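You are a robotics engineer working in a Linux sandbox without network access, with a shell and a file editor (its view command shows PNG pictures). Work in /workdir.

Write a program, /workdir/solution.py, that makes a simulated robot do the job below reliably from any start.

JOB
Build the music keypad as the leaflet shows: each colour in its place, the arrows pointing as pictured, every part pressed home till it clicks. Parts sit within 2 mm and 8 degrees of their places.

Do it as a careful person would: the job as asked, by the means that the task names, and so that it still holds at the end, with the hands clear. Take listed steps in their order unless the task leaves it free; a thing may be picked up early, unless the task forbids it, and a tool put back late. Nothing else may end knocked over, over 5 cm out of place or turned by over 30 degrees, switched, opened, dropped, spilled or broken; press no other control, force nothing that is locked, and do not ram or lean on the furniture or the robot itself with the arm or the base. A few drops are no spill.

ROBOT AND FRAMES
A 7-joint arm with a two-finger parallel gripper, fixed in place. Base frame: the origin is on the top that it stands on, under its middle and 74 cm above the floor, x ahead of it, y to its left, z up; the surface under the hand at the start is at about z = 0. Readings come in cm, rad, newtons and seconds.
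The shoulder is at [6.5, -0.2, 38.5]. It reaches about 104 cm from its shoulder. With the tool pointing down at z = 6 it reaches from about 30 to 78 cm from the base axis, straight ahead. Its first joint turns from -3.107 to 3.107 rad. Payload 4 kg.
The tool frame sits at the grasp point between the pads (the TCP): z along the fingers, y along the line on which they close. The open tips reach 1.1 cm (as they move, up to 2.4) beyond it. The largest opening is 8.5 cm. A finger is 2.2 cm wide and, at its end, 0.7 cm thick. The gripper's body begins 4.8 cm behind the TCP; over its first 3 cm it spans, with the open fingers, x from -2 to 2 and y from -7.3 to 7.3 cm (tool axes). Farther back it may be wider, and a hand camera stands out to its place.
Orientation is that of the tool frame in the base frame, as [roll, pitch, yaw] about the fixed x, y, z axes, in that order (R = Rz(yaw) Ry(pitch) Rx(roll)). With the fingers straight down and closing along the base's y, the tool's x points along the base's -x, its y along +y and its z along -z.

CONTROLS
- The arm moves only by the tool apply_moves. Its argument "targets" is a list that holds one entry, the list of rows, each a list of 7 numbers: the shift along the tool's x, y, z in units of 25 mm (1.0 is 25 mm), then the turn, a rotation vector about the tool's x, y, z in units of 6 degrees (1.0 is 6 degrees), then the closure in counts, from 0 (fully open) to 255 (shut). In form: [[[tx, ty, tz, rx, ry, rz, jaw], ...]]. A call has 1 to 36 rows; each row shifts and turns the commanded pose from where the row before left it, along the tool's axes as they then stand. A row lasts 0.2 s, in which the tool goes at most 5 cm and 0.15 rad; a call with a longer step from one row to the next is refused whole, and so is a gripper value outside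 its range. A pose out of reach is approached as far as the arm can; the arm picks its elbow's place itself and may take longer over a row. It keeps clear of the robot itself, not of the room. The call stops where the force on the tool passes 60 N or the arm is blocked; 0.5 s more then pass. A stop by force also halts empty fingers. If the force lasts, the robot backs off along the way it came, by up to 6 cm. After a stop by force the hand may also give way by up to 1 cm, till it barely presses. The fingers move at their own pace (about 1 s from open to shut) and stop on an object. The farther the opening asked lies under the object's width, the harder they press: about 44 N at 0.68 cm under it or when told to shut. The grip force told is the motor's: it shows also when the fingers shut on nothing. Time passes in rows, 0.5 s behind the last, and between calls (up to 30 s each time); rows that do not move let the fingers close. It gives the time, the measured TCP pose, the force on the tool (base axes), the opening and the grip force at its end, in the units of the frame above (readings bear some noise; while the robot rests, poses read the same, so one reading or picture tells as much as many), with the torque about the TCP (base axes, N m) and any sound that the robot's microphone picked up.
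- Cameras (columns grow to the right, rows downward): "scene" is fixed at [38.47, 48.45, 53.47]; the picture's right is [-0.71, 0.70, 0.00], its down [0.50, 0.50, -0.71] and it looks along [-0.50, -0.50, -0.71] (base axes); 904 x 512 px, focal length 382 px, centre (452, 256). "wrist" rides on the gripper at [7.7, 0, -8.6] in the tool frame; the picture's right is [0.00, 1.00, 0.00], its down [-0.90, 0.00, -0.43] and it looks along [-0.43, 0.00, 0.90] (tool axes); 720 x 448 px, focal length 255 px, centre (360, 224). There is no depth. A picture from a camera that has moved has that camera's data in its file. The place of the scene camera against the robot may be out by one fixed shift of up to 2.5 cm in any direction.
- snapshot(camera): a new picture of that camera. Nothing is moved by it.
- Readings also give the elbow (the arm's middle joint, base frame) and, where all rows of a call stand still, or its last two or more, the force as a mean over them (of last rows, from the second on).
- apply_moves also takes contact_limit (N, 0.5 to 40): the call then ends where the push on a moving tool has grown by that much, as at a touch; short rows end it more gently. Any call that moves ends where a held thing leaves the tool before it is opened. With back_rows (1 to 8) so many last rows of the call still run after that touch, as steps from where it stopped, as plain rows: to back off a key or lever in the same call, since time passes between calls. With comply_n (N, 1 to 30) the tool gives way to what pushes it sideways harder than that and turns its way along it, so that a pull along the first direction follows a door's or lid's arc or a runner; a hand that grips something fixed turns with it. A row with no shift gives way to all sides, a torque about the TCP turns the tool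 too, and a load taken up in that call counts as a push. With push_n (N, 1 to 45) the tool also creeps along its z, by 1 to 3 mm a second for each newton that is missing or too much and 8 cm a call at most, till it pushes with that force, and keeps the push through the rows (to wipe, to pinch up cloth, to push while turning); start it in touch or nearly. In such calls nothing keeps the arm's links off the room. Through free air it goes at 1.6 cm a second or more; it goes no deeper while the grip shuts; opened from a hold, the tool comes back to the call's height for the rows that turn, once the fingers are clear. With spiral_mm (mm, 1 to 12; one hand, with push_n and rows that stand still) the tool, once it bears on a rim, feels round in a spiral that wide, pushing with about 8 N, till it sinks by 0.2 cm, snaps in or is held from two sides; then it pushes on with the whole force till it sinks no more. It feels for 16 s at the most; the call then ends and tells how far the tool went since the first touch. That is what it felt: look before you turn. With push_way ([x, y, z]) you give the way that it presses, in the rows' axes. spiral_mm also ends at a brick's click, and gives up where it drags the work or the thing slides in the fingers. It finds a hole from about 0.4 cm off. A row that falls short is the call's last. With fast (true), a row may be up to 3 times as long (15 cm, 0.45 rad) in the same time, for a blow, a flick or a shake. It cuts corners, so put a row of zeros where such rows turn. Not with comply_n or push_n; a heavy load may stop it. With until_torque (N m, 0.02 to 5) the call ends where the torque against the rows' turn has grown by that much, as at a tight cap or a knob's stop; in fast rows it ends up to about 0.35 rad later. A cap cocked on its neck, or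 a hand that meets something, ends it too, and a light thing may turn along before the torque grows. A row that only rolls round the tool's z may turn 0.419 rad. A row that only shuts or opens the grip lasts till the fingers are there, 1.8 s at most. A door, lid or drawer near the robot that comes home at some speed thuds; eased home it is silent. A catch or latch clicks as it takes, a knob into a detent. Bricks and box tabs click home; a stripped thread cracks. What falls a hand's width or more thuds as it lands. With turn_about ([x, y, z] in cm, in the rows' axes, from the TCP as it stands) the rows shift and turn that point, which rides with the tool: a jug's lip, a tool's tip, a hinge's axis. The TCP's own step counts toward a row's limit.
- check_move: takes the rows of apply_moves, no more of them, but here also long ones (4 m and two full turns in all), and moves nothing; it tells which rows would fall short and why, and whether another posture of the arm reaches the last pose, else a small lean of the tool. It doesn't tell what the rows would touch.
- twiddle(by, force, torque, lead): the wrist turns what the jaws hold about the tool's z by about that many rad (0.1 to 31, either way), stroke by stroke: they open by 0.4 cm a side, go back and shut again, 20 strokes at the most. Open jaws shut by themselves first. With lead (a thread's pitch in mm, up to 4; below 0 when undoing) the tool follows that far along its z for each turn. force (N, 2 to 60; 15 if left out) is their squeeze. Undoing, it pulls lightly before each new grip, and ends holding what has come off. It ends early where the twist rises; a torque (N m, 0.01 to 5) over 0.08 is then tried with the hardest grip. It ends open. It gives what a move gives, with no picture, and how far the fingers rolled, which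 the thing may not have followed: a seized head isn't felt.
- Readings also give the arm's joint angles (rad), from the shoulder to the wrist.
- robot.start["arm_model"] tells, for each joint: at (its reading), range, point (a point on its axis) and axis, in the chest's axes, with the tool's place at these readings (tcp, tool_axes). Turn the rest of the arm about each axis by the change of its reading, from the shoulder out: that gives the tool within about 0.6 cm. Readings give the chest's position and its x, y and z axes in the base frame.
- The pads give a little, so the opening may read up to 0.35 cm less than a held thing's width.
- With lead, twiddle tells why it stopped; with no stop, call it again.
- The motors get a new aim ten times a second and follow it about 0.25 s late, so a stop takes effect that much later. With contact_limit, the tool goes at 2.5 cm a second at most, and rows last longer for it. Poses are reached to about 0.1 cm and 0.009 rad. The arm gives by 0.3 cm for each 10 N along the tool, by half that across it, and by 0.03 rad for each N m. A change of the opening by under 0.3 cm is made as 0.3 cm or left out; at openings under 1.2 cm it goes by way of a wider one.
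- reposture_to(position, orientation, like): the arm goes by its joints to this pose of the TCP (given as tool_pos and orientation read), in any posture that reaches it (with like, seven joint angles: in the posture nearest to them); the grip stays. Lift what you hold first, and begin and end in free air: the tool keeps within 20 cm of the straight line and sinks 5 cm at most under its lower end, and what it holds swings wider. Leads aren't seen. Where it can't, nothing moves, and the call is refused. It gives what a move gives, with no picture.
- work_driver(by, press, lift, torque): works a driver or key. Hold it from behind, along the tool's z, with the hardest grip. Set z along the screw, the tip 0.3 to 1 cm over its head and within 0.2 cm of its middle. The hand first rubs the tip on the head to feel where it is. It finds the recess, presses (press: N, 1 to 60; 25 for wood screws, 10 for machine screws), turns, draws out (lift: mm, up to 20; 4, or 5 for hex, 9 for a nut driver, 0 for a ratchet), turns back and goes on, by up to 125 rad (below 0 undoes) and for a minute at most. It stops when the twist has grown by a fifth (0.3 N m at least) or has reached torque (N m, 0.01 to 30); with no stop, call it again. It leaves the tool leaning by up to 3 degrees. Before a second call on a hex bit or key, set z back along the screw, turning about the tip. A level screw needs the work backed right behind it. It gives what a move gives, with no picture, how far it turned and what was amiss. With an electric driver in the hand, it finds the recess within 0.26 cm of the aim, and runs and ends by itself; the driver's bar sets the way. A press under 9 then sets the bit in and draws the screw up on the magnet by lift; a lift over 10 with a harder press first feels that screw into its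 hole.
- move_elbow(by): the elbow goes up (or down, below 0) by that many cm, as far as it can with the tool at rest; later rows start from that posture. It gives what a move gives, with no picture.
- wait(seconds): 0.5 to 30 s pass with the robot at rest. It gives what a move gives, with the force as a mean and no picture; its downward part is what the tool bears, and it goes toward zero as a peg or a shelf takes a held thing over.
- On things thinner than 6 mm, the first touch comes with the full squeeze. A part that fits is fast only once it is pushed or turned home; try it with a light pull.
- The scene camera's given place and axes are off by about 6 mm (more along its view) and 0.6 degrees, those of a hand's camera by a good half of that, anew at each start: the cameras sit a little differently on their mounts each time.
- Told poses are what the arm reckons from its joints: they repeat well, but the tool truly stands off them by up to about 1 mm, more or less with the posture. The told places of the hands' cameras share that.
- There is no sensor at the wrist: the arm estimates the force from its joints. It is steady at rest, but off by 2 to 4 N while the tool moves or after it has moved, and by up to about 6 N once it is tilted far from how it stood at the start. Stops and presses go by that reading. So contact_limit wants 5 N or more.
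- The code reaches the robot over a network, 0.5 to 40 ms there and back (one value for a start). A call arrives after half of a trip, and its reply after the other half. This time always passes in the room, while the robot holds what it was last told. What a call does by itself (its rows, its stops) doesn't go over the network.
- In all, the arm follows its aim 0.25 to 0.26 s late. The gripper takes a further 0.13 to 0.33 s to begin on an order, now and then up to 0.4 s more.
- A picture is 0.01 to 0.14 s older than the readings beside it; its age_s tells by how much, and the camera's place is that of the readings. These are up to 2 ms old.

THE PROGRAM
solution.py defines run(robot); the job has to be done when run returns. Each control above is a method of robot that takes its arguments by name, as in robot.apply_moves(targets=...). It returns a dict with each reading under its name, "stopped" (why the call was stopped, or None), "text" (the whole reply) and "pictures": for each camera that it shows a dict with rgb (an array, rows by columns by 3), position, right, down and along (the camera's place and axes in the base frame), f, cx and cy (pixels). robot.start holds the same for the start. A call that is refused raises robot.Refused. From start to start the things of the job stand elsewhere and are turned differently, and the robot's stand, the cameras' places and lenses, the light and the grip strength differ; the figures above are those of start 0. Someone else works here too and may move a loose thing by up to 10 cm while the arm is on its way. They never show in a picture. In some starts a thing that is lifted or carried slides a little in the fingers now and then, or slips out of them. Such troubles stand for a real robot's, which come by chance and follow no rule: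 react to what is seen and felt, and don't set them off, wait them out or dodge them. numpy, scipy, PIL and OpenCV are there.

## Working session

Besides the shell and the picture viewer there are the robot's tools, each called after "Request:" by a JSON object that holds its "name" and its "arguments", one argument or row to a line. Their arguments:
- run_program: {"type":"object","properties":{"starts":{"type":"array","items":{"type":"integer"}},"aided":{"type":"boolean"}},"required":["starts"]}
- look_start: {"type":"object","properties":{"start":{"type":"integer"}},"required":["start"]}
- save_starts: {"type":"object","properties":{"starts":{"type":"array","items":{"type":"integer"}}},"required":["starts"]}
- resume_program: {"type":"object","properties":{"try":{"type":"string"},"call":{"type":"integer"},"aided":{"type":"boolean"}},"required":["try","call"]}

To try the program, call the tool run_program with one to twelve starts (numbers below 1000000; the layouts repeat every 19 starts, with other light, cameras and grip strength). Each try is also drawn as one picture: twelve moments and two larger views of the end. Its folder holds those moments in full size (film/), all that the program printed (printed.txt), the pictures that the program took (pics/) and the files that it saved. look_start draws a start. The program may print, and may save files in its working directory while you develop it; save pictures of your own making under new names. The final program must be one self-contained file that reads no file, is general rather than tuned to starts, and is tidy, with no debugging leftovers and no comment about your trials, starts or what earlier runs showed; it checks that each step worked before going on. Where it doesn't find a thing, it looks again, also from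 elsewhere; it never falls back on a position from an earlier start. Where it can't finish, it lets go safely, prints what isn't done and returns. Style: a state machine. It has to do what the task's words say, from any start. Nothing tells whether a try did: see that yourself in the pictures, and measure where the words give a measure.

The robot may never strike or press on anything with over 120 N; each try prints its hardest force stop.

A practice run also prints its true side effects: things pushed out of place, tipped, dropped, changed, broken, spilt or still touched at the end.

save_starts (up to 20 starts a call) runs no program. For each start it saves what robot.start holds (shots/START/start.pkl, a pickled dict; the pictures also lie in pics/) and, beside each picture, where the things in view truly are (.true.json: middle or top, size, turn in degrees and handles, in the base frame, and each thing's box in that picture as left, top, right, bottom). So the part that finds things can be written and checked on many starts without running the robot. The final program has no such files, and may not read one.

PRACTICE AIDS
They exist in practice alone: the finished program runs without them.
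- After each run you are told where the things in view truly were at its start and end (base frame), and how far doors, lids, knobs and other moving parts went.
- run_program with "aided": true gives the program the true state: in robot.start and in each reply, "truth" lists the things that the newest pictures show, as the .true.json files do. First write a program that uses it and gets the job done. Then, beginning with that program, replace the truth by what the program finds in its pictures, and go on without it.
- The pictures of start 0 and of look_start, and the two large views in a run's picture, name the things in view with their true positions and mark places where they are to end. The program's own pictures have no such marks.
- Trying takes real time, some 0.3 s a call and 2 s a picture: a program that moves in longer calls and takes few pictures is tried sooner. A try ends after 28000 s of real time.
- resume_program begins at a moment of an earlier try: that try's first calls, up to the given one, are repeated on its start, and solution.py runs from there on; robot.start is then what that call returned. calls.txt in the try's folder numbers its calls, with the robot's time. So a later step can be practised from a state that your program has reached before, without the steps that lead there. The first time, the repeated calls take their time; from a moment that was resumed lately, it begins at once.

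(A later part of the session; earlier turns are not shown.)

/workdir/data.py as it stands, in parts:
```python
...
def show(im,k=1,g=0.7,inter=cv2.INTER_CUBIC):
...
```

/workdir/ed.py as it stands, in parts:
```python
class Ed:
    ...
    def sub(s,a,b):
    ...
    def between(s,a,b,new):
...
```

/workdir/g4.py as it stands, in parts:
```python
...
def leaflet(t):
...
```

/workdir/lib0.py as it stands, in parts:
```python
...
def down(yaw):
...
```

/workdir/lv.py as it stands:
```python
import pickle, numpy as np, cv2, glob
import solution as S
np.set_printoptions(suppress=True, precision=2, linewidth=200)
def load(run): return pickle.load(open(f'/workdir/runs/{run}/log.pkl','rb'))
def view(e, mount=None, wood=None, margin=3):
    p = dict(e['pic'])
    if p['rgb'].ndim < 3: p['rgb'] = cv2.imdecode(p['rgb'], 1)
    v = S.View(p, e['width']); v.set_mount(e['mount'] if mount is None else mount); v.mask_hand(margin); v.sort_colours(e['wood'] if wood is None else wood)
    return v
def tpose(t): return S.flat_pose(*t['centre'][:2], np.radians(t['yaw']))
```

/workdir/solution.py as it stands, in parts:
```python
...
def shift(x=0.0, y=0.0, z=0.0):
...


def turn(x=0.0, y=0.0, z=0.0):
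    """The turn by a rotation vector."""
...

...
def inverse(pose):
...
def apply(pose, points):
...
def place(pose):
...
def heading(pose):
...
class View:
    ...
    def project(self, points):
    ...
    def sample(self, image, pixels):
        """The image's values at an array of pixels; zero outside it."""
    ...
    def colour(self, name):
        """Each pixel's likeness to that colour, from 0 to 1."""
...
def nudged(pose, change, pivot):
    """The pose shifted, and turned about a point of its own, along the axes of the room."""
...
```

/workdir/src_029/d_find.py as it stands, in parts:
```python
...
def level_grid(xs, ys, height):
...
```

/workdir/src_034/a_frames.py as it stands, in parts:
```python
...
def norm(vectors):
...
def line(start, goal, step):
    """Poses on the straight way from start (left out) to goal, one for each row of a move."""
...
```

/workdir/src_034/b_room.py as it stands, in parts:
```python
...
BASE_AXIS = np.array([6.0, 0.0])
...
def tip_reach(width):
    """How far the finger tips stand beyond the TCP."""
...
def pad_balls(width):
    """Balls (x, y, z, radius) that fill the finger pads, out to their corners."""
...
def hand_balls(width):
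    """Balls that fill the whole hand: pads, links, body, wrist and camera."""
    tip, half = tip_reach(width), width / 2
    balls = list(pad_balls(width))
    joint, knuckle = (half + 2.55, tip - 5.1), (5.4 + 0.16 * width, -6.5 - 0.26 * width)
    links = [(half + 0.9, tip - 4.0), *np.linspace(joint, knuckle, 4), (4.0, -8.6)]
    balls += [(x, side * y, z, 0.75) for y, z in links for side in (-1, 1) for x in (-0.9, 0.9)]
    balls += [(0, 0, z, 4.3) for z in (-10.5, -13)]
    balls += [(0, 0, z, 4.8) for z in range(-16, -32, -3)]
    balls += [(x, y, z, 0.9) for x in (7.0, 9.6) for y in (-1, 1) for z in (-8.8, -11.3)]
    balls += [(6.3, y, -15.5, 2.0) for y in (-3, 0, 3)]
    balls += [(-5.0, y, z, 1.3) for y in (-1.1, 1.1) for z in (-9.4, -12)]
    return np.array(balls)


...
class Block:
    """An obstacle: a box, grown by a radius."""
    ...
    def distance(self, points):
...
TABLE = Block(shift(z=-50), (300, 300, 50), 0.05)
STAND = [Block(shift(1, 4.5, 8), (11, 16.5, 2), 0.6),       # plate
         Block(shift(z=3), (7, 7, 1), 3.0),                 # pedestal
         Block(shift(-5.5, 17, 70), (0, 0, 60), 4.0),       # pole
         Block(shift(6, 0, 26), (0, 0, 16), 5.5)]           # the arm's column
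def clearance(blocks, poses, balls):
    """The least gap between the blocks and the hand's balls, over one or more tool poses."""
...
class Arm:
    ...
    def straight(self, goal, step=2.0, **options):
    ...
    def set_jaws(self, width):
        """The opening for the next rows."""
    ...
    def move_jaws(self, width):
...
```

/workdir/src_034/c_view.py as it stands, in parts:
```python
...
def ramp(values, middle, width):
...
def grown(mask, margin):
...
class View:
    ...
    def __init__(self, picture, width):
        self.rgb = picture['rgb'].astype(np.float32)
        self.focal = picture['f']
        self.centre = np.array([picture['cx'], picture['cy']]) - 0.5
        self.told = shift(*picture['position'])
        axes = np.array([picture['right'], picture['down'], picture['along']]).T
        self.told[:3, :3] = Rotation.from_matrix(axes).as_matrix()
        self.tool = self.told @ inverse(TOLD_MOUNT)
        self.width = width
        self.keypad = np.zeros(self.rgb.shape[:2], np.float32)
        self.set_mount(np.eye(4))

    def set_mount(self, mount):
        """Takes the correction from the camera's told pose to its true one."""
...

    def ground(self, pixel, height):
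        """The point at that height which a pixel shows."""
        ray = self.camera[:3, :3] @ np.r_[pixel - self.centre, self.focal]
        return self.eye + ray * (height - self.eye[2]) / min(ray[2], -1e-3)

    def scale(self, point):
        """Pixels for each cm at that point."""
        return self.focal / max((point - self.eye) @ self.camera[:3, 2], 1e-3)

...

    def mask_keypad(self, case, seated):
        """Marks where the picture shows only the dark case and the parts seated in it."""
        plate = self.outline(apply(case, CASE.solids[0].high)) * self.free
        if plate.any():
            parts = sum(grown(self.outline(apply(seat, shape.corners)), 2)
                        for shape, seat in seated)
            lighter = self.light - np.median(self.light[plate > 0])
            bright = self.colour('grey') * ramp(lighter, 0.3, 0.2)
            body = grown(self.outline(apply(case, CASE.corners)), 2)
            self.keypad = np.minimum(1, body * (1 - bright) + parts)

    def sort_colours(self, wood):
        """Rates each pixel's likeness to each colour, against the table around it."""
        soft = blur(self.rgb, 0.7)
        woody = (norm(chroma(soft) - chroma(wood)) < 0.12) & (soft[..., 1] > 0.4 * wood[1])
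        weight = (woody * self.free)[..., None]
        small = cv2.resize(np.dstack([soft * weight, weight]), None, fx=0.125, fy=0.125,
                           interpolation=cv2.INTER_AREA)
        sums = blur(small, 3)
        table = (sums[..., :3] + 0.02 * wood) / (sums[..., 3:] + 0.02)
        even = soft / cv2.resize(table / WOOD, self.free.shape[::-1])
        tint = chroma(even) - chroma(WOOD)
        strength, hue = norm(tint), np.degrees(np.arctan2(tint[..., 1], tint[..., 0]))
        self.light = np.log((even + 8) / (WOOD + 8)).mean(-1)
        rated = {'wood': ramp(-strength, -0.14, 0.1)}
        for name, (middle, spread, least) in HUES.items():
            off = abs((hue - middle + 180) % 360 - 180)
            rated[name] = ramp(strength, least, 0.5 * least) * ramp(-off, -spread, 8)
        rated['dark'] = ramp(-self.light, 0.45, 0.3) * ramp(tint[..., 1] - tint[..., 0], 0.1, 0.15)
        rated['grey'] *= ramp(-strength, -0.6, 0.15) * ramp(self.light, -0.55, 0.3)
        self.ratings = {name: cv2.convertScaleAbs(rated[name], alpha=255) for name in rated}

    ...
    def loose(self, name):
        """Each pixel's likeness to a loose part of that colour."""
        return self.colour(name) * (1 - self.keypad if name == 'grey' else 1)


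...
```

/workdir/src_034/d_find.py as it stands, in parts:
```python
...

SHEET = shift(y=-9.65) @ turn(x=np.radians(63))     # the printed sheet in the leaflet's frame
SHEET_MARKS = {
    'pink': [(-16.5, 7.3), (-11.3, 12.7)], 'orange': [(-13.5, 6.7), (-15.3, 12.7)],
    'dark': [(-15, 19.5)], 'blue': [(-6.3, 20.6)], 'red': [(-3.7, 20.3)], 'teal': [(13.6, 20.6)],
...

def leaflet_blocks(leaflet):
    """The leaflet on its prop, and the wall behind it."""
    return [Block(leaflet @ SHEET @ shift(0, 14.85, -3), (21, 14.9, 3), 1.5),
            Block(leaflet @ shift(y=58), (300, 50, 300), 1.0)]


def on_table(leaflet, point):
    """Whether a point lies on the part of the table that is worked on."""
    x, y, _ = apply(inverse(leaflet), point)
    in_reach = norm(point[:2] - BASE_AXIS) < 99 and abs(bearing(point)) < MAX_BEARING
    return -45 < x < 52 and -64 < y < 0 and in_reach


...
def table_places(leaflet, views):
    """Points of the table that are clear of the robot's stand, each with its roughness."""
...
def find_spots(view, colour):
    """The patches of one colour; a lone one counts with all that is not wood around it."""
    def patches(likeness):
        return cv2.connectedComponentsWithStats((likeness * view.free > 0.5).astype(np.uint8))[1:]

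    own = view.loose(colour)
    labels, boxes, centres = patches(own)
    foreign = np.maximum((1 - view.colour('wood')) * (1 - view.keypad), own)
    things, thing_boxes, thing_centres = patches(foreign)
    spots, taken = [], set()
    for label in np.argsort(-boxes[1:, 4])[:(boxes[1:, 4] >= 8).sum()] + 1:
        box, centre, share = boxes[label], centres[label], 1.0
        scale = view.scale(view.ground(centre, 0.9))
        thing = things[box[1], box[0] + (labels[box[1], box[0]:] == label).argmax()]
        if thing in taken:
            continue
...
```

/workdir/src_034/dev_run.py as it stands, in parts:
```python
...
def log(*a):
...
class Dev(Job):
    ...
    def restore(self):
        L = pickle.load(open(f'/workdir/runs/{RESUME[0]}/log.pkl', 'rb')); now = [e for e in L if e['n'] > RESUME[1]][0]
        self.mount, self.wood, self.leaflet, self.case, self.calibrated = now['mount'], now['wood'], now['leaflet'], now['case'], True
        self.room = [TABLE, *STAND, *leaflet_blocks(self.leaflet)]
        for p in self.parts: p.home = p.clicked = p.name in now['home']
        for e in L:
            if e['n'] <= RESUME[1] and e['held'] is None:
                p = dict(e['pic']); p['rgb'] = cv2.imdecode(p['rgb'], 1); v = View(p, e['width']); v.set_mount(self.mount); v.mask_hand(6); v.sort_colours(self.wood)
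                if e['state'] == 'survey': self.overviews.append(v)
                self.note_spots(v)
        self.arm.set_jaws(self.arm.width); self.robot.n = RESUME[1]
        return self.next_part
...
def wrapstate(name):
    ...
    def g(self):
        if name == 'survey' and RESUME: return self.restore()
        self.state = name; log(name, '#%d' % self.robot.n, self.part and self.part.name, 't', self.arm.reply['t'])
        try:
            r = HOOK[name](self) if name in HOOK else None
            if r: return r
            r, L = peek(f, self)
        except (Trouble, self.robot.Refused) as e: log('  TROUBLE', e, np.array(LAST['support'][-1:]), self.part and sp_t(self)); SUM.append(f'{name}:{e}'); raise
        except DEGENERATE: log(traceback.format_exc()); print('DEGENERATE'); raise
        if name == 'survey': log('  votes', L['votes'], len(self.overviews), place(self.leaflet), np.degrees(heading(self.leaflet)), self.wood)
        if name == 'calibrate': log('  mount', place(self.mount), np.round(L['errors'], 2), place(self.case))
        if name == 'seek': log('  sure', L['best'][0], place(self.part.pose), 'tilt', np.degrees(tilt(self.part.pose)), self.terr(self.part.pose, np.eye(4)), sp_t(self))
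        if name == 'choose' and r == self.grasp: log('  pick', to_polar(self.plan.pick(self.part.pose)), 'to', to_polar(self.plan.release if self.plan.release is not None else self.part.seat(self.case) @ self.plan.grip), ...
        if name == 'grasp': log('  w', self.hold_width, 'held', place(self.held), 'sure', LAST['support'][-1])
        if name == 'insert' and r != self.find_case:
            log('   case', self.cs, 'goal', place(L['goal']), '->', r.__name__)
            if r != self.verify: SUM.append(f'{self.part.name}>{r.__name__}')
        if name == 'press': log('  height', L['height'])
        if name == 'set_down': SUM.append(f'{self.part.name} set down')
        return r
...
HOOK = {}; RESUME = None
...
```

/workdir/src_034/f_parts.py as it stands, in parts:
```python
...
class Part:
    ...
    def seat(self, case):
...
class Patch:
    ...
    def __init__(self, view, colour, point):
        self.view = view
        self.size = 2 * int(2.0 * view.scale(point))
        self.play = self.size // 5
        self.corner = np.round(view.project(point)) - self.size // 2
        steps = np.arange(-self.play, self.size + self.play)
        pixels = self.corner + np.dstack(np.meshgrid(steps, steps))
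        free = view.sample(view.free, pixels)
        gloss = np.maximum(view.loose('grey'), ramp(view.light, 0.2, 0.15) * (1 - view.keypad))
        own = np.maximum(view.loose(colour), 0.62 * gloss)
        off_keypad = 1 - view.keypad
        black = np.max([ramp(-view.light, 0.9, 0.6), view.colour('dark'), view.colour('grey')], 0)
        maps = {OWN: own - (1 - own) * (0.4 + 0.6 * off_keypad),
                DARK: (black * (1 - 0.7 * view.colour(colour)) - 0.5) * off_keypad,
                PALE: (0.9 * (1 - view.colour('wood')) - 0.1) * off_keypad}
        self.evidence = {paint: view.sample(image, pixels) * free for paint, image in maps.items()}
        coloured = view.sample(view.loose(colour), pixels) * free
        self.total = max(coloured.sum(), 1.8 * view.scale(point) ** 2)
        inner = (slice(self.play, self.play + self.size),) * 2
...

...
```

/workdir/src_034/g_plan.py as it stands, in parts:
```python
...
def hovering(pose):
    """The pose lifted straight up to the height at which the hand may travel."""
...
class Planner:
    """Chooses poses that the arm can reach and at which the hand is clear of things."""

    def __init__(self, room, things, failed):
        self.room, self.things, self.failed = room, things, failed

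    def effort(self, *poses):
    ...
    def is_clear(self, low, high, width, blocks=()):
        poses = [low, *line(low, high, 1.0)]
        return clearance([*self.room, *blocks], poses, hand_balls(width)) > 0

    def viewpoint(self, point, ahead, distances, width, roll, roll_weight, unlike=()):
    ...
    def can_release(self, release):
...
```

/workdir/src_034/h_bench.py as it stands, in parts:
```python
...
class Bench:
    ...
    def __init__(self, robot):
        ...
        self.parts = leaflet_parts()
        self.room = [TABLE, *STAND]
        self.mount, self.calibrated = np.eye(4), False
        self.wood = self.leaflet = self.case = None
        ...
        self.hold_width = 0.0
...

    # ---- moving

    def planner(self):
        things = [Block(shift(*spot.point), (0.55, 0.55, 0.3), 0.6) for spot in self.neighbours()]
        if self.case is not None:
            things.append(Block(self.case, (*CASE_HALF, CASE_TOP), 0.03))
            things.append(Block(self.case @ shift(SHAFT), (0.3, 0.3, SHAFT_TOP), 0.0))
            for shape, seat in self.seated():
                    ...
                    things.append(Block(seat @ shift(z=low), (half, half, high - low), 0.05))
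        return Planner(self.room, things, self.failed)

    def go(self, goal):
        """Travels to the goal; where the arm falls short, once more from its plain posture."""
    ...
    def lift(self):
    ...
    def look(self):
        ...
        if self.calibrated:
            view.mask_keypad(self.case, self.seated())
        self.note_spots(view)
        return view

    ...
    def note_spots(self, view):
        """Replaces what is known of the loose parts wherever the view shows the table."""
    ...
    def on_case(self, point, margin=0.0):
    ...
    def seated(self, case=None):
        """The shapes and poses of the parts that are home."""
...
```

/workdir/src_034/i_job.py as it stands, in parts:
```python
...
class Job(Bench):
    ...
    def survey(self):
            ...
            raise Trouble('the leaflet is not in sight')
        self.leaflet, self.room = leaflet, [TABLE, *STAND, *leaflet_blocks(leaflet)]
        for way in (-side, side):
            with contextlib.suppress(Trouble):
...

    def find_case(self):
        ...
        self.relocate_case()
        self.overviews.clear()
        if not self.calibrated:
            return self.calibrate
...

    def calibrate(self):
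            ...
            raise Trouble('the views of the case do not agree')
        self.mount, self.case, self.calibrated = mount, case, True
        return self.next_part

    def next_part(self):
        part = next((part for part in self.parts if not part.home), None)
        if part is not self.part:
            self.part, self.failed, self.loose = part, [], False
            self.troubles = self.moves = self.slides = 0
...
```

View /workdir/v/fb.png

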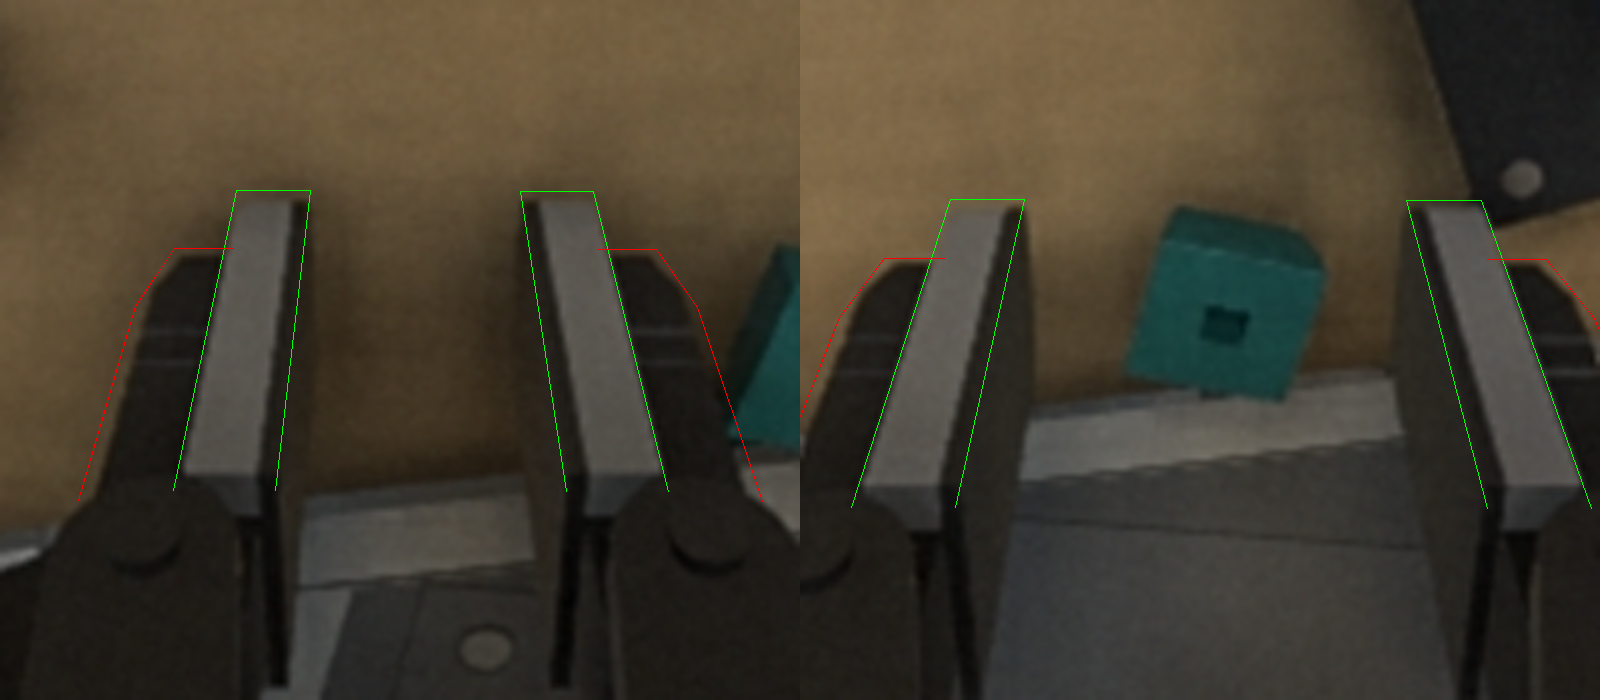

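```bash
cd /workdir && cat > /tmp/e.py <<'EOF'
from ed import Ed
with Ed('b_room.py') as e:
    e.sub('''    """Balls that fill the whole hand: pads, links, body, wrist and camera."""
    tip, half = tip_reach(width), width / 2
    balls = list(pad_balls(width))
''', '''    """Balls that fill the whole hand: pads, their backings, links, body, wrist and camera."""
    tip, half = tip_reach(width), width / 2
    backing = [(x, half + 1.0, tip - back, 0.38)
               for back in (0.8, 1.5, 2.3, 3.1) for x in (-0.45, 0.45)]
    backing += [(x, half + 1.2, tip - 0.45, 0) for x in (-0.75, 0, 0.75)]
    balls = [*pad_balls(width), *backing, *np.multiply(backing, (1, -1, 1, 1))]
''')
with Ed('d_find.py') as e:
    e.sub('''SHEET = shift(y=-9.65) @ turn(x=np.radians(63))     # the printed sheet in the leaflet's frame
''', '''SHEET = shift(y=-9.65) @ turn(x=np.radians(63))     # the printed sheet in the leaflet's frame
SHEET_HALF = (21, 14.85)
''')
    e.between('def leaflet_blocks', 'def on_table', '''def fit_leaflet(leaflet, views):
    """The leaflet's pose with its foot where the views show the wood end, or None."""
    xs, ys = np.arange(-19.0, 20), np.arange(-80, 81) * 0.05
    strip = apply(leaflet, level_grid(xs, SHEET[1, 3] + ys, 0))
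    steps, seen = 0, 0
    for view in views:
        pixels = view.project(strip)
        shown = ndimage.minimum_filter1d(view.sample(view.free, pixels), 17) > 0.9
        wood = view.sample(view.colour('wood'), pixels)
        steps, seen = steps - 10 * ndimage.gaussian_filter1d(wood, 4, order=1) * shown, seen + shown
    steps = steps / np.maximum(seen, 1)

    def along(foot):
        return steps[np.arange(len(xs)), np.searchsorted(ys + 0.025, foot[0] + foot[1] * xs)]

    feet = itertools.product(ys[abs(ys) < 2.5], np.arange(-35, 36) * 0.002)
    offset, slope = max(feet, key=lambda foot: along(foot).sum())
    if (along((offset, slope)) > 0.5).sum() < 20:
        return None
    return nudged(leaflet, np.r_[offset * leaflet[:3, 1], 0, 0, slope], place(SHEET))


def leaflet_blocks(leaflet, margin):
    """The leaflet on its prop, and the wall behind it."""
    width, height = np.add(SHEET_HALF, 1.5 - margin)
    return [Block(leaflet @ SHEET @ shift(0, SHEET_HALF[1], -3), (width, height, 3), margin),
            Block(leaflet @ shift(y=58), (300, 50, 300), 1.0)]


''')
EOF
python3 /tmp/e.py && ./mk.sh && cat > /tmp/g.py <<'EOF'
from lv import *
from solution import *
import os, time
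for d in sorted(glob.glob('runs/0*/log.pkl')):
    run = d.split('/')[1]
    if run < '027': continue
    try: L = load(run)
    except Exception as x: continue
    after = [e for e in L if e['state']=='seek']
    cal = [e for e in L if e['state']=='calibrate'][-6:]
    if not after or not cal: continue
    T = L[-1]['truth'].get('keypad leaflet')
    if not T: continue
    moved = {tuple(e['truth']['keypad leaflet']['centre']) for e in L if 'keypad leaflet' in e['truth']}
    views = [view(e, after[0]['mount'], margin=12) for e in cal]
    t=time.time(); lf = fit_leaflet(cal[0]['leaflet'], views); t=time.time()-t
    true = tpose(T)
    def err(p):
        E = inverse(true) @ p
        return np.r_[apply(E, place(SHEET))[:2]-place(SHEET)[:2], np.degrees(heading(E))]
    print(run, err(cal[0]['leaflet']), None if lf is None else err(lf), 'case', apply(inverse(true), place(after[0]['case']))[:2], len(moved), round(t,2))
EOF
python3 /tmp/g.py
```

```text
027_start68 [0.19 0.88 0.  ] [ 0.19  0.33 -0.34] case [ -9.9  -20.19] 1 0.05
027_start71 [-0.48  0.59 -2.  ] [-0.49  0.34 -0.51] case [  9.92 -25.4 ] 1 0.05
027_start76 [0.05 0.8  1.  ] None case [ 19.46 -39.34] 1 0.05
027_start88 [-0.58  0.07 -1.  ] [-0.57  0.22  0.03] case [  1.05 -19.02] 1 0.05
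029_start130 [-0.5   0.46 -1.  ] None case [  7.31 -39.64] 1 0.05
029_start131 [0.18 0.62 2.  ] [ 0.19  0.27 -0.06] case [  5.98 -19.3 ] 1 0.05
029_start132 [ 0.07  0.41 -0.  ] [ 0.07  0.31 -0.23] case [ 16.59 -22.23] 1 0.05
029_start133 [0.05 0.8  1.  ] None case [ 19.82 -47.06] 1 0.05
029_start134 [0.11 0.42 1.  ] None case [ 13.92 -38.76] 1 0.05
029_start135 [-0.4   0.04  0.  ] [-0.4   0.29 -0.34] case [ 12.11 -35.96] 1 0.05
029_start72 [0.26 0.11 1.  ] [0.26 0.26 0.31] case [ 25.47 -25.18] 1 0.05
029_start83 [-0.2  0.6  0. ] [-0.2   0.25 -0.34] case [  7.16 -22.96] 1 0.05
030_start136 [-0.47  0.29 -2.  ] [-0.47  0.19 -0.28] case [ -4.5  -18.72] 1 0.05
030_start137 [-0.07  0.8  -0.  ] [-0.07  0.3  -0.34] case [ -4.84 -27.86] 1 0.05
030_start138 [ 0.85  0.74 -0.  ] [ 0.85  0.34 -0.  ] case [ 16.55 -26.05] 1 0.05
030_start139 [-0.06  0.4  -1.  ] [-0.06  0.2   0.15] case [ -5.11 -16.54] 1 0.05
031_start143 [-0.2  -0.03 -0.  ] [-0.2   0.32 -0.11] case [  5.01 -17.41] 1 0.05
031_start145 [-0.24  0.07  1.  ] [-0.24  0.17  0.2 ] case [  1.01 -19.02] 1 0.05
031_start148 [-0.07  0.11 -1.  ] [-0.07  0.21  0.03] case [ 25.44 -25.24] 1 0.05
031_start149 [-0.16  0.46  1.  ] None case [  7.37 -39.63] 1 0.05
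031_start151 [0.41 0.41 2.  ] [0.42 0.21 0.05] case [  7.33 -20.54] 1 0.05
032_start140 [-0.2 -0.4  0. ] [-0.2   0.25  0.  ] case [  7.12 -22.92] 1 0.05
032_start141 [ 0.61  0.51 -0.  ] None case [ -4.39 -51.62] 1 0.05
032_start142 [-0.78  0.6  -1.  ] [-0.79  0.25 -0.2 ] case [-11.14 -20.09] 1 0.05
032_start144 [-0.91 -0.01  0.  ] [-0.91  0.24 -0.46] case [ -9.89 -20.23] 1 0.05
032_start146 [0.94 0.77 0.  ] [ 0.94  0.22 -0.23] case [ -2.85 -21.75] 1 0.04
032_start147 [-0.15  0.58  0.  ] [-0.15  0.33 -0.34] case [  9.94 -25.41] 1 0.05
032_start150 [-0.49  0.62 -2.  ] [-0.51  0.27 -0.28] case [  5.92 -19.3 ] 1 0.04
032_start152 [ 0.07 -0.2   1.  ] None case [ 19.8 -47. ] 1 0.04
032_start153 [-0.23  0.42 -1.  ] [-0.23  0.37 -0.08] case [ 13.92 -38.71] 1 0.04
032_start154 [-0.29  1.04  0.  ] [-0.29  0.24 -0.57] case [ 12.17 -35.87] 1 0.04
032_start155 [0.21 0.29 2.  ] [ 0.21  0.19 -0.06] case [ -4.54 -18.77] 1 0.05
032_start156 [ 0.14 -0.17 -0.  ] [ 0.14  0.33 -0.34] case [ -5.75 -22.33] 1 0.04
033_start157 [-0.14  0.81 -0.  ] None case [ 16.52 -26.05] 1 0.05
033_start158 [-0.06  0.4  -1.  ] [-0.06  0.2   0.15] case [ -5.15 -16.5 ] 1 0.05
033_start159 [-0.2  0.6  0. ] [-0.2   0.2   0.11] case [  7.11 -22.98] 1 0.04
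033_start160 [-0.8   0.64 -0.  ] None case [ -4.46 -51.54] 1 0.04
033_start161 [-0.44  0.6   1.  ] [-0.44  0.3  -0.26] case [-11.07 -20.02] 1 0.04
033_start162 [-0.2  -0.03 -0.  ] [-0.2   0.17  0.34] case [  5.04 -17.45] 1 0.05
```

```bash
cd /workdir && cat > /tmp/e.py <<'EOF'
from ed import Ed
with Ed('d_find.py') as e:
    e.sub('''SHEET_HALF = (21, 14.85)
''', '''SHEET_HALF = (21, 14.85)
FOOT = -9.4                                         # the y at which the wood is seen to end
''')
    e.sub('SHEET[1, 3] + ys', 'FOOT + ys')
EOF
python3 /tmp/e.py && ./mk.sh && sed -i "s/    views = \[view(e, after\[0\]\['mount'\], margin=12) for e in cal\]/    views = [view(e, after[0]['mount'], after[0]['wood'], margin=12) for e in cal + [e for e in L if e['state']=='survey'][-2:]]/" /tmp/g.py && python3 /tmp/g.py
```

```text
027_start68 [0.19 0.88 0.  ] [ 0.19  0.03 -0.34] case [ -9.9  -20.19] 1 0.04
027_start71 [-0.48  0.59 -2.  ] [-0.5  -0.01 -0.28] case [  9.92 -25.4 ] 1 0.04
027_start76 [0.05 0.8  1.  ] [ 0.07 -0.15  0.31] case [ 19.46 -39.34] 1 0.04
027_start88 [-0.58  0.07 -1.  ] [-0.58 -0.08  0.15] case [  1.05 -19.02] 1 0.04
029_start130 [-0.5   0.46 -1.  ] [-0.51 -0.34  0.26] case [  7.31 -39.64] 1 0.04
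029_start131 [0.18 0.62 2.  ] [ 0.2   0.07 -0.18] case [  5.98 -19.3 ] 1 0.04
029_start132 [ 0.07  0.41 -0.  ] [ 0.07 -0.04  0.23] case [ 16.59 -22.23] 1 0.05
029_start133 [0.05 0.8  1.  ] [ 0.07 -0.3   0.43] case [ 19.82 -47.06] 1 0.04
029_start134 [0.11 0.42 1.  ] [ 0.13 -0.48 -0.15] case [ 13.92 -38.76] 1 0.04
029_start135 [-0.4   0.04  0.  ] [-0.4  -0.21 -0.8 ] case [ 12.11 -35.96] 1 0.04
029_start72 [0.26 0.11 1.  ] [ 0.27 -0.14  0.2 ] case [ 25.47 -25.18] 1 0.05
029_start83 [-0.2  0.6  0. ] [-0.2   0.   -0.34] case [  7.16 -22.96] 1 0.04
030_start136 [-0.47  0.29 -2.  ] [-0.48 -0.11 -0.28] case [ -4.5  -18.72] 1 0.04
030_start137 [-0.07  0.8  -0.  ] [-0.07  0.    0.11] case [ -4.84 -27.86] 1 0.04
030_start138 [ 0.85  0.74 -0.  ] [ 0.85 -0.16  0.8 ] case [ 16.55 -26.05] 1 0.04
030_start139 [-0.06  0.4  -1.  ] [-0.07 -0.1   0.03] case [ -5.11 -16.54] 1 0.05
031_start143 [-0.2  -0.03 -0.  ] [-0.2   0.02 -0.11] case [  5.01 -17.41] 1 0.04
031_start145 [-0.24  0.07  1.  ] [-0.24 -0.13  0.31] case [  1.01 -19.02] 1 0.04
031_start148 [-0.07  0.11 -1.  ] [-0.08 -0.14 -0.08] case [ 25.44 -25.24] 1 0.05
031_start149 [-0.16  0.46  1.  ] [-0.15 -0.19  0.2 ] case [  7.37 -39.63] 1 0.04
031_start151 [0.41 0.41 2.  ] [ 0.43 -0.14  0.51] case [  7.33 -20.54] 1 0.04
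032_start140 [-0.2 -0.4  0. ] [-0.2  -0.05  0.  ] case [  7.12 -22.92] 1 0.05
032_start141 [ 0.61  0.51 -0.  ] [ 0.61 -0.19  0.23] case [ -4.39 -51.62] 1 0.04
032_start142 [-0.78  0.6  -1.  ] [-0.79  0.   -0.2 ] case [-11.14 -20.09] 1 0.04
032_start144 [-0.91 -0.01  0.  ] [-0.91 -0.06 -0.46] case [ -9.89 -20.23] 1 0.04
032_start146 [0.94 0.77 0.  ] [ 0.94 -0.08 -0.46] case [ -2.85 -21.75] 1 0.04
032_start147 [-0.15  0.58  0.  ] [-0.15 -0.12  0.23] case [  9.94 -25.41] 1 0.04
032_start150 [-0.49  0.62 -2.  ] [-0.51  0.07 -0.4 ] case [  5.92 -19.3 ] 1 0.05
032_start152 [ 0.07 -0.2   1.  ] [ 0.07 -0.2   0.08] case [ 19.8 -47. ] 1 0.04
032_start153 [-0.23  0.42 -1.  ] None case [ 13.92 -38.71] 1 0.04
032_start154 [-0.29  1.04  0.  ] [-0.29 -0.26 -0.8 ] case [ 12.17 -35.87] 1 0.05
032_start155 [0.21 0.29 2.  ] [ 0.22 -0.11 -0.06] case [ -4.54 -18.77] 1 0.04
032_start156 [ 0.14 -0.17 -0.  ] [ 0.14  0.03 -0.23] case [ -5.75 -22.33] 1 0.04
033_start157 [-0.14  0.81 -0.  ] [-0.14 -0.24  0.8 ] case [ 16.52 -26.05] 1 0.04
033_start158 [-0.06  0.4  -1.  ] [-0.07 -0.1   0.15] case [ -5.15 -16.5 ] 1 0.04
033_start159 [-0.2  0.6  0. ] [-0.2  -0.15  0.11] case [  7.11 -22.98] 1 0.05
033_start160 [-0.8   0.64 -0.  ] [-0.8  -0.31  0.23] case [ -4.46 -51.54] 1 0.04
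033_start161 [-0.44  0.6   1.  ] [-0.43  0.   -0.26] case [-11.07 -20.02] 1 0.04
033_start162 [-0.2  -0.03 -0.  ] [-0.2  -0.03  0.23] case [  5.04 -17.45] 1 0.05
```

```bash
cd /workdir && cat > /tmp/e.py <<'EOF'
from ed import Ed
import re
with Ed('c_view.py') as e:
    e.between('    def ground(self, pixel, height):', '    def scale', '''    def ground(self, pixels, height):
        """The points at that height which the pixels show."""
        rays = (pixels - self.centre) @ self.camera[:3, :2].T + self.focal * self.camera[:3, 2]
        return self.eye + rays * (height - self.eye[2]) / np.minimum(rays[..., 2:], -1e-3)

''')
    e.sub('''        self.keypad = np.zeros(self.rgb.shape[:2], np.float32)
''', '''        self.known = np.zeros(self.rgb.shape[:2], np.float32)   # where it shows known things
''')
    e.sub('''            self.keypad = np.minimum(1, body * (1 - bright) + parts)
''', '''            self.known = np.minimum(1, self.known + body * (1 - bright) + parts)

    def mask_leaflet(self, leaflet):
        """Marks where the picture shows the leaflet, whose paper is as grey as some parts."""
        pixels = np.dstack(np.indices(self.free.shape)[::-1])
        x, y, _ = apply(inverse(leaflet), self.ground(pixels, 0)).transpose(2, 0, 1)
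        behind = (y > FOOT - 0.2) & (abs(x) < SHEET_HALF[0] + 1)
        self.known = np.maximum(self.known, grown(behind.astype(np.uint8), 1))
''')
    e.sub('(1 - self.keypad if', '(1 - self.known if')
with Ed('d_find.py') as e:
    e.sub('view.keypad', 'view.known')
    e.sub("in_reach = norm(point[:2] - BASE_AXIS) < 99", "in_reach = 15 < norm(point[:2] - BASE_AXIS) < 99")
    e.between('def leaflet_blocks', 'def on_table', '''def room_blocks(leaflet, margin):
    """The table, the stand, the leaflet with that margin before it, and the wall behind it."""
    width, height = np.add(SHEET_HALF, WIDE_MARGIN - margin)
    return [TABLE, *STAND,
            Block(leaflet @ SHEET @ shift(0, SHEET_HALF[1], -3), (width, height, 3), margin),
            Block(leaflet @ shift(y=58), (300, 50, 300), 1.0)]


''')
    e.sub('''FOOT = -9.4 ''', '''WIDE_MARGIN, SNUG_MARGIN = 1.5, 0.2                 # kept from it: on the way, and to take a part
FOOT = -9.4 ''')
with Ed('f_parts.py') as e:
    e.s = e.s.replace('view.keypad', 'view.known').replace('off_keypad', 'unknown')
    e.sub('''        gloss = np.maximum(view.loose('grey'), ramp(view.light, 0.2, 0.15) * (1 - view.known))
        own = np.maximum(view.loose(colour), 0.62 * gloss)
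        unknown = 1 - view.known
''', '''        unknown = 1 - view.known
        gloss = np.maximum(view.loose('grey'), ramp(view.light, 0.2, 0.15) * unknown)
        own = np.maximum(view.loose(colour), 0.62 * gloss)
''')
with Ed('g_plan.py') as e:
    e.sub('''    def __init__(self, room, things, failed):
        self.room, self.things, self.failed = room, things, failed
''', '''    def __init__(self, room, snug_room, things, failed):
        self.room, self.snug_room, self.things, self.failed = room, snug_room, things, failed
''')
    e.sub('''        poses = [low, *line(low, high, 1.0)]
        return clearance([*self.room, *blocks], poses, hand_balls(width)) > 0
''', '''        """Whether the hand is well clear at the high pose and meets nothing on its way down."""
        poses, balls = [low, *line(low, high, 1.0)], hand_balls(width)
        return (clearance([*self.snug_room, *blocks], poses, balls) > 0
                and clearance(self.room, high, balls) > 0)
''')
with Ed('h_bench.py') as e:
    e.sub('        self.room = [TABLE, *STAND]\n', '        self.room = self.snug_room = [TABLE, *STAND]\n')
    e.sub('Planner(self.room, things, self.failed)', 'Planner(self.room, self.snug_room, things, self.failed)')
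    e.sub('''            view.mask_keypad(self.case, self.seated())
''', '''            view.mask_keypad(self.case, self.seated())
            view.mask_leaflet(self.leaflet)
''')
    e.sub('''    # ---- moving

''', '''    # ---- moving

    def set_room(self, leaflet, margin):
        self.leaflet = leaflet
        self.room, self.snug_room = room_blocks(leaflet, WIDE_MARGIN), room_blocks(leaflet, margin)

''')
with Ed('i_job.py') as e:
    e.sub('        self.leaflet, self.room = leaflet, [TABLE, *STAND, *leaflet_blocks(leaflet)]\n', '        self.set_room(leaflet, WIDE_MARGIN)\n')
    e.sub('        self.overviews.clear()\n', '        del self.overviews[:-2]\n')
    e.sub('''        self.mount, self.case, self.calibrated = mount, case, True
''', '''        self.mount, self.case, self.calibrated = mount, case, True
        for view in self.overviews:
            view.set_mount(mount)
        leaflet = fit_leaflet(self.leaflet, views + self.overviews)
        if leaflet is not None:
            self.set_room(leaflet, SNUG_MARGIN)
''')
with Ed('dev_run.py') as e:
    e.sub("        self.room = [TABLE, *STAND, *leaflet_blocks(self.leaflet)]\n", "        self.set_room(self.leaflet, WIDE_MARGIN); cal = []\n")
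    e.sub("                self.note_spots(v)\n", "                if e['state'] == 'calibrate': cal.append(v)\n                self.note_spots(v)\n")
    e.sub("        self.arm.set_jaws(self.arm.width);", "        self.places = table_places(self.leaflet, self.overviews); del self.overviews[:-2]\n        self.set_room(fit_leaflet(self.leaflet, cal + self.overviews), SNUG_MARGIN)\n        self.next_part(); self.part.pose = now['pose']; self.spots = [s for s in self.spots if s.colour != self.part.colour]\n        self.arm.set_jaws(self.arm.width);")
    e.sub("np.round(L['errors'], 2), place(self.case))", "np.round(L['errors'], 2), place(self.case), 'leaflet', L['leaflet'] is not None, place(self.leaflet), np.degrees(heading(self.leaflet)))")
EOF
python3 /tmp/e.py && grep -n "overviews" src/[a-z]_*.py && echo "RESUME = ('033_start158', 604)" > src/dev_r.py && ./mk.sh src/dev_run.py src/dev_r.py
```

```text
src/h_bench.py:18:        self.overviews, self.spots, self.places = [], [], []
src/h_bench.py:251:        known, near = (self.overviews[::-1], None) if self.case is None else ([], place(self.case))
src/i_job.py:49:            self.overviews.append(self.picture())
src/i_job.py:51:        arm, self.overviews, self.wood = self.arm, [], None
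src/i_job.py:61:        self.wood = table_colour(self.overviews)
src/i_job.py:62:        for view in self.overviews:
src/i_job.py:64:        votes, leaflet = find_leaflet(self.overviews)
src/i_job.py:72:            votes, leaflet = find_leaflet(self.overviews)
src/i_job.py:80:        for view in self.overviews:
src/i_job.py:82:        self.places = table_places(leaflet, self.overviews)
src/i_job.py:88:        del self.overviews[:-2]
src/i_job.py:111:        for view in self.overviews:
src/i_job.py:113:        leaflet = fit_leaflet(self.leaflet, views + self.overviews)
```

Request:
{"name": "resume_program", "arguments": {
  "try": "033_start158",
  "call": 604,
  "aided": true
}}

```text
start 158: the program ran to its end; ended at 1081 s after 58 calls; force stops 0; side effects: none; picture: runs/036_start158/film.png
truly, at the start (base frame, cm): keypad case middle [34.0, -22.0, 1.4], turned -75.0 degrees; blue key switch middle [19.2, -38.4, 0.9], turned 54.0 degrees; teal key cap middle [3.5, -26.7, 0.5], turned 17.0 degrees; red key switch middle [23.0, -37.2, 0.9], turned -85.0 degrees; white key cap middle [20.5, -23.1, 0.5], turned -48.0 degrees; yellow key switch middle [14.6, -29.6, 0.9], turned 13.0 degrees; pink key cap middle [8.6, -49.7, 0.5], turned -144.0 degrees; green key switch middle [6.8, -36.1, 0.9], turned -142.0 degrees; orange key cap middle [19.9, -47.1, 0.5], turned -164.0 degrees; volume knob middle [31.5, -43.0, 0.8], turned 16.0 degrees; keypad leaflet middle [50.6, -26.9, 13.3], turned -89.0 degrees; switch holder middle [18.8, -14.0, 0.4], turned -89.0 degrees
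truly, at the end (base frame, cm): keypad case middle [33.3, -21.4, 1.4], turned -76.0 degrees; teal key cap middle [32.3, -17.4, 2.9], turned -75.0 degrees; white key cap middle [32.8, -19.3, 2.9], turned -76.0 degrees; pink key cap middle [33.2, -21.1, 2.9], turned -166.0 degrees; orange key cap middle [33.7, -23.0, 2.9], turned -76.0 degrees; volume knob middle [34.4, -25.7, 2.5], turned -66.0 degrees; switch holder middle [18.8, -14.0, 0.4], turned -89.0 degrees; keypad leaflet middle [50.6, -26.9, 13.3], turned -89.0 degrees
The keypad is built.
{'knob set down': 1} calls 662 pics 16 t 1080.7 cpu 16 maxf 17 MB 330
```

```bash
cd /workdir && cat runs/036_start158/log.txt | cut -c1-200; cat > /tmp/e.py <<'EOF'
from ed import Ed
with Ed('c_view.py') as e:
    i = e.s.index('    def mask_leaflet'); j = e.s.index('    def sort_colours'); blk = e.s[i:j]; e.s = e.s[:i] + e.s[j:]
    blk = blk.replace('np.maximum(self.known, grown(behind.astype(np.uint8), 1))', 'grown(behind.astype(np.uint8), 1)')
    e.sub('    def mask_keypad', blk + '    def mask_keypad')
    e.sub('self.known + body * (1 - bright) + parts', 'np.where(body, 1 - bright, self.known) + parts')
with Ed('h_bench.py') as e:
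    e.sub('''            view.mask_keypad(self.case, self.seated())
            view.mask_leaflet(self.leaflet)
''', '''            view.mask_leaflet(self.leaflet)
            view.mask_keypad(self.case, self.seated())
''')
EOF
python3 /tmp/e.py; cat > src/dev_foot.py <<'EOF'
RNG = np.random.default_rng(); DROPS = {}
def drop(self):
    p = self.part; DROPS[p.name] = DROPS.get(p.name, 0) + 1
    if DROPS[p.name] <= 1 and p.name in ('red switch', 'teal cap', 'white cap', 'orange cap', 'knob'):
        pl = self.planner(); cx = apply(inverse(self.leaflet), place(self.case))[0]
        for _ in range(600):
            pt = apply(self.leaflet, (np.clip(cx + RNG.uniform(-12, 12), -19, 19), FOOT - RNG.uniform(0.9, 1.7), RNG.choice([0.15, 0.15, 1.5])))
            pose = shift(*pt) @ turn(z=RNG.uniform(0, 6.28)) @ turn(y=RNG.uniform(-.5, .5) * (pt[2] > 1))
            rel = pose @ inverse(self.held)
            if np.isfinite(pl.effort(rel, hovering(rel))) and not self.on_case(pt, 1.4) and pl.can_release(shift(z=-0.6) @ rel) and self.snug_room[-2].distance(apply(pose, p.shape.corners)).min() > -0.15: break
        else: log('NO DROP'); return
        self.go(hovering(rel)); self.arm.straight(rel, 0.5, contact_limit=7)
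        self.arm.move_jaws(3.0); self.lift(); self.arm.move_jaws(0); self.robot.snapshot(camera='wrist')
        t = self.robot.truth.get(p.name); log('DROP', p.name, t and apply(inverse(self.leaflet), t['centre']) - (0, FOOT, 0), t and t['tilt']); print('DROP', p.name, t and apply(inverse(self.leaflet), t['centre']) - (0, FOOT, 0), t and t['tilt'])
        held, self.held = self.held, None
        self.go(hovering(p.seat(self.case) @ inverse(held))); self.held = held
HOOK['insert'] = drop
EOF
./mk.sh src/dev_run.py src/dev_foot.py
```

```text
seek #604 knob t 964.1
  measure [ 32.87 -25.88   0.9 ] 0.09 2 90.72
  measure [ 40.08 -24.9    0.9 ] 0.77 4 86.97
  sure 0.77 [ 40.93 -24.88   1.03] tilt 86.97 [ 0.03 -0.02 -0.02] ([40.1, -24.8, 1.1], 86)
choose #619 knob t 1001.5
  pick [-1.04 26.95  2.73  0.96  0.54 -0.38] to [-1.01 68.66  2.43 -0.17  0.14  0.84] MOVE 3.5
grasp #619 knob t 1001.5
  w 2.16 held [0.82 0.   2.81] sure 0.91
set_down #626 knob t 1014.6
     #629 [33.62, -36.42, 2.42] [-2.6, 0.4, 1.0] 2.16 touch
seek #632 knob t 1026.6
  measure [ 33.01 -34.95   0.76] 0.91 4 0.0
  sure 0.91 [ 33.02 -34.97  -0.03] tilt 0.0 [ 0.02  0.03 -0.03] ([33.0, -35.0, 0.8], 0)
choose #641 knob t 1047.5
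  pick [-0.91 44.64  2.87 -0.   -0.    0.  ] to [-0.74 38.69  4.61 -0.58 -0.    0.  ] FIT 3.5
grasp #641 knob t 1047.5
  w 2.16 held [-0.38  0.    2.9 ] sure 0.81
carry #649 knob t 1066.2
insert #650 knob t 1067.5
  inhand False [-0.02  0.01 -0.  ] 0.94 w 2.16 2.16 true [-0.   -0.03  0.07] 0
     #653 [34.5, -26.06, 4.68] [-1.1, 0.7, 3.8] 2.16 touch
     #654 [34.53, -26.08, 4.66] [-2.2, 1.0, 9.6] 2.16 
     #655 [34.51, -26.05, 4.58] [-4.2, 2.1, 16.8] 2.16  heard: snap
   case [0.88 0.95] goal [ 34.52 -26.02   4.63] -> verify
verify #658 knob t 1076.4
  share knob True [0.85 1.  ] [ 0.01 -0.    0.02] case [0.88 0.92] [ 33.36 -21.42  -0.  ]
inspect #660 None t 1077.5
  share teal cap True [0.92 1.   0.96] [ 0. -0.  0.] case [0.91 0.93] [ 33.36 -21.41  -0.02]
  share white cap True [0.86 1.   0.97] [-0.02  0.01  0.02] case [0.91 0.93] [ 33.36 -21.41  -0.02]
  share pink cap True [0.75 1.   0.97] [0. 0. 0.] case [0.91 0.93] [ 33.36 -21.41  -0.02]
  share orange cap True [0.86 1.   0.94] [ 0.   -0.    0.02] case [0.91 0.93] [ 33.36 -21.41  -0.02]
  share knob True [0.88 1.  ] [0.01 0.02 0.01] case [0.91 0.93] [ 33.36 -21.41  -0.02]
```

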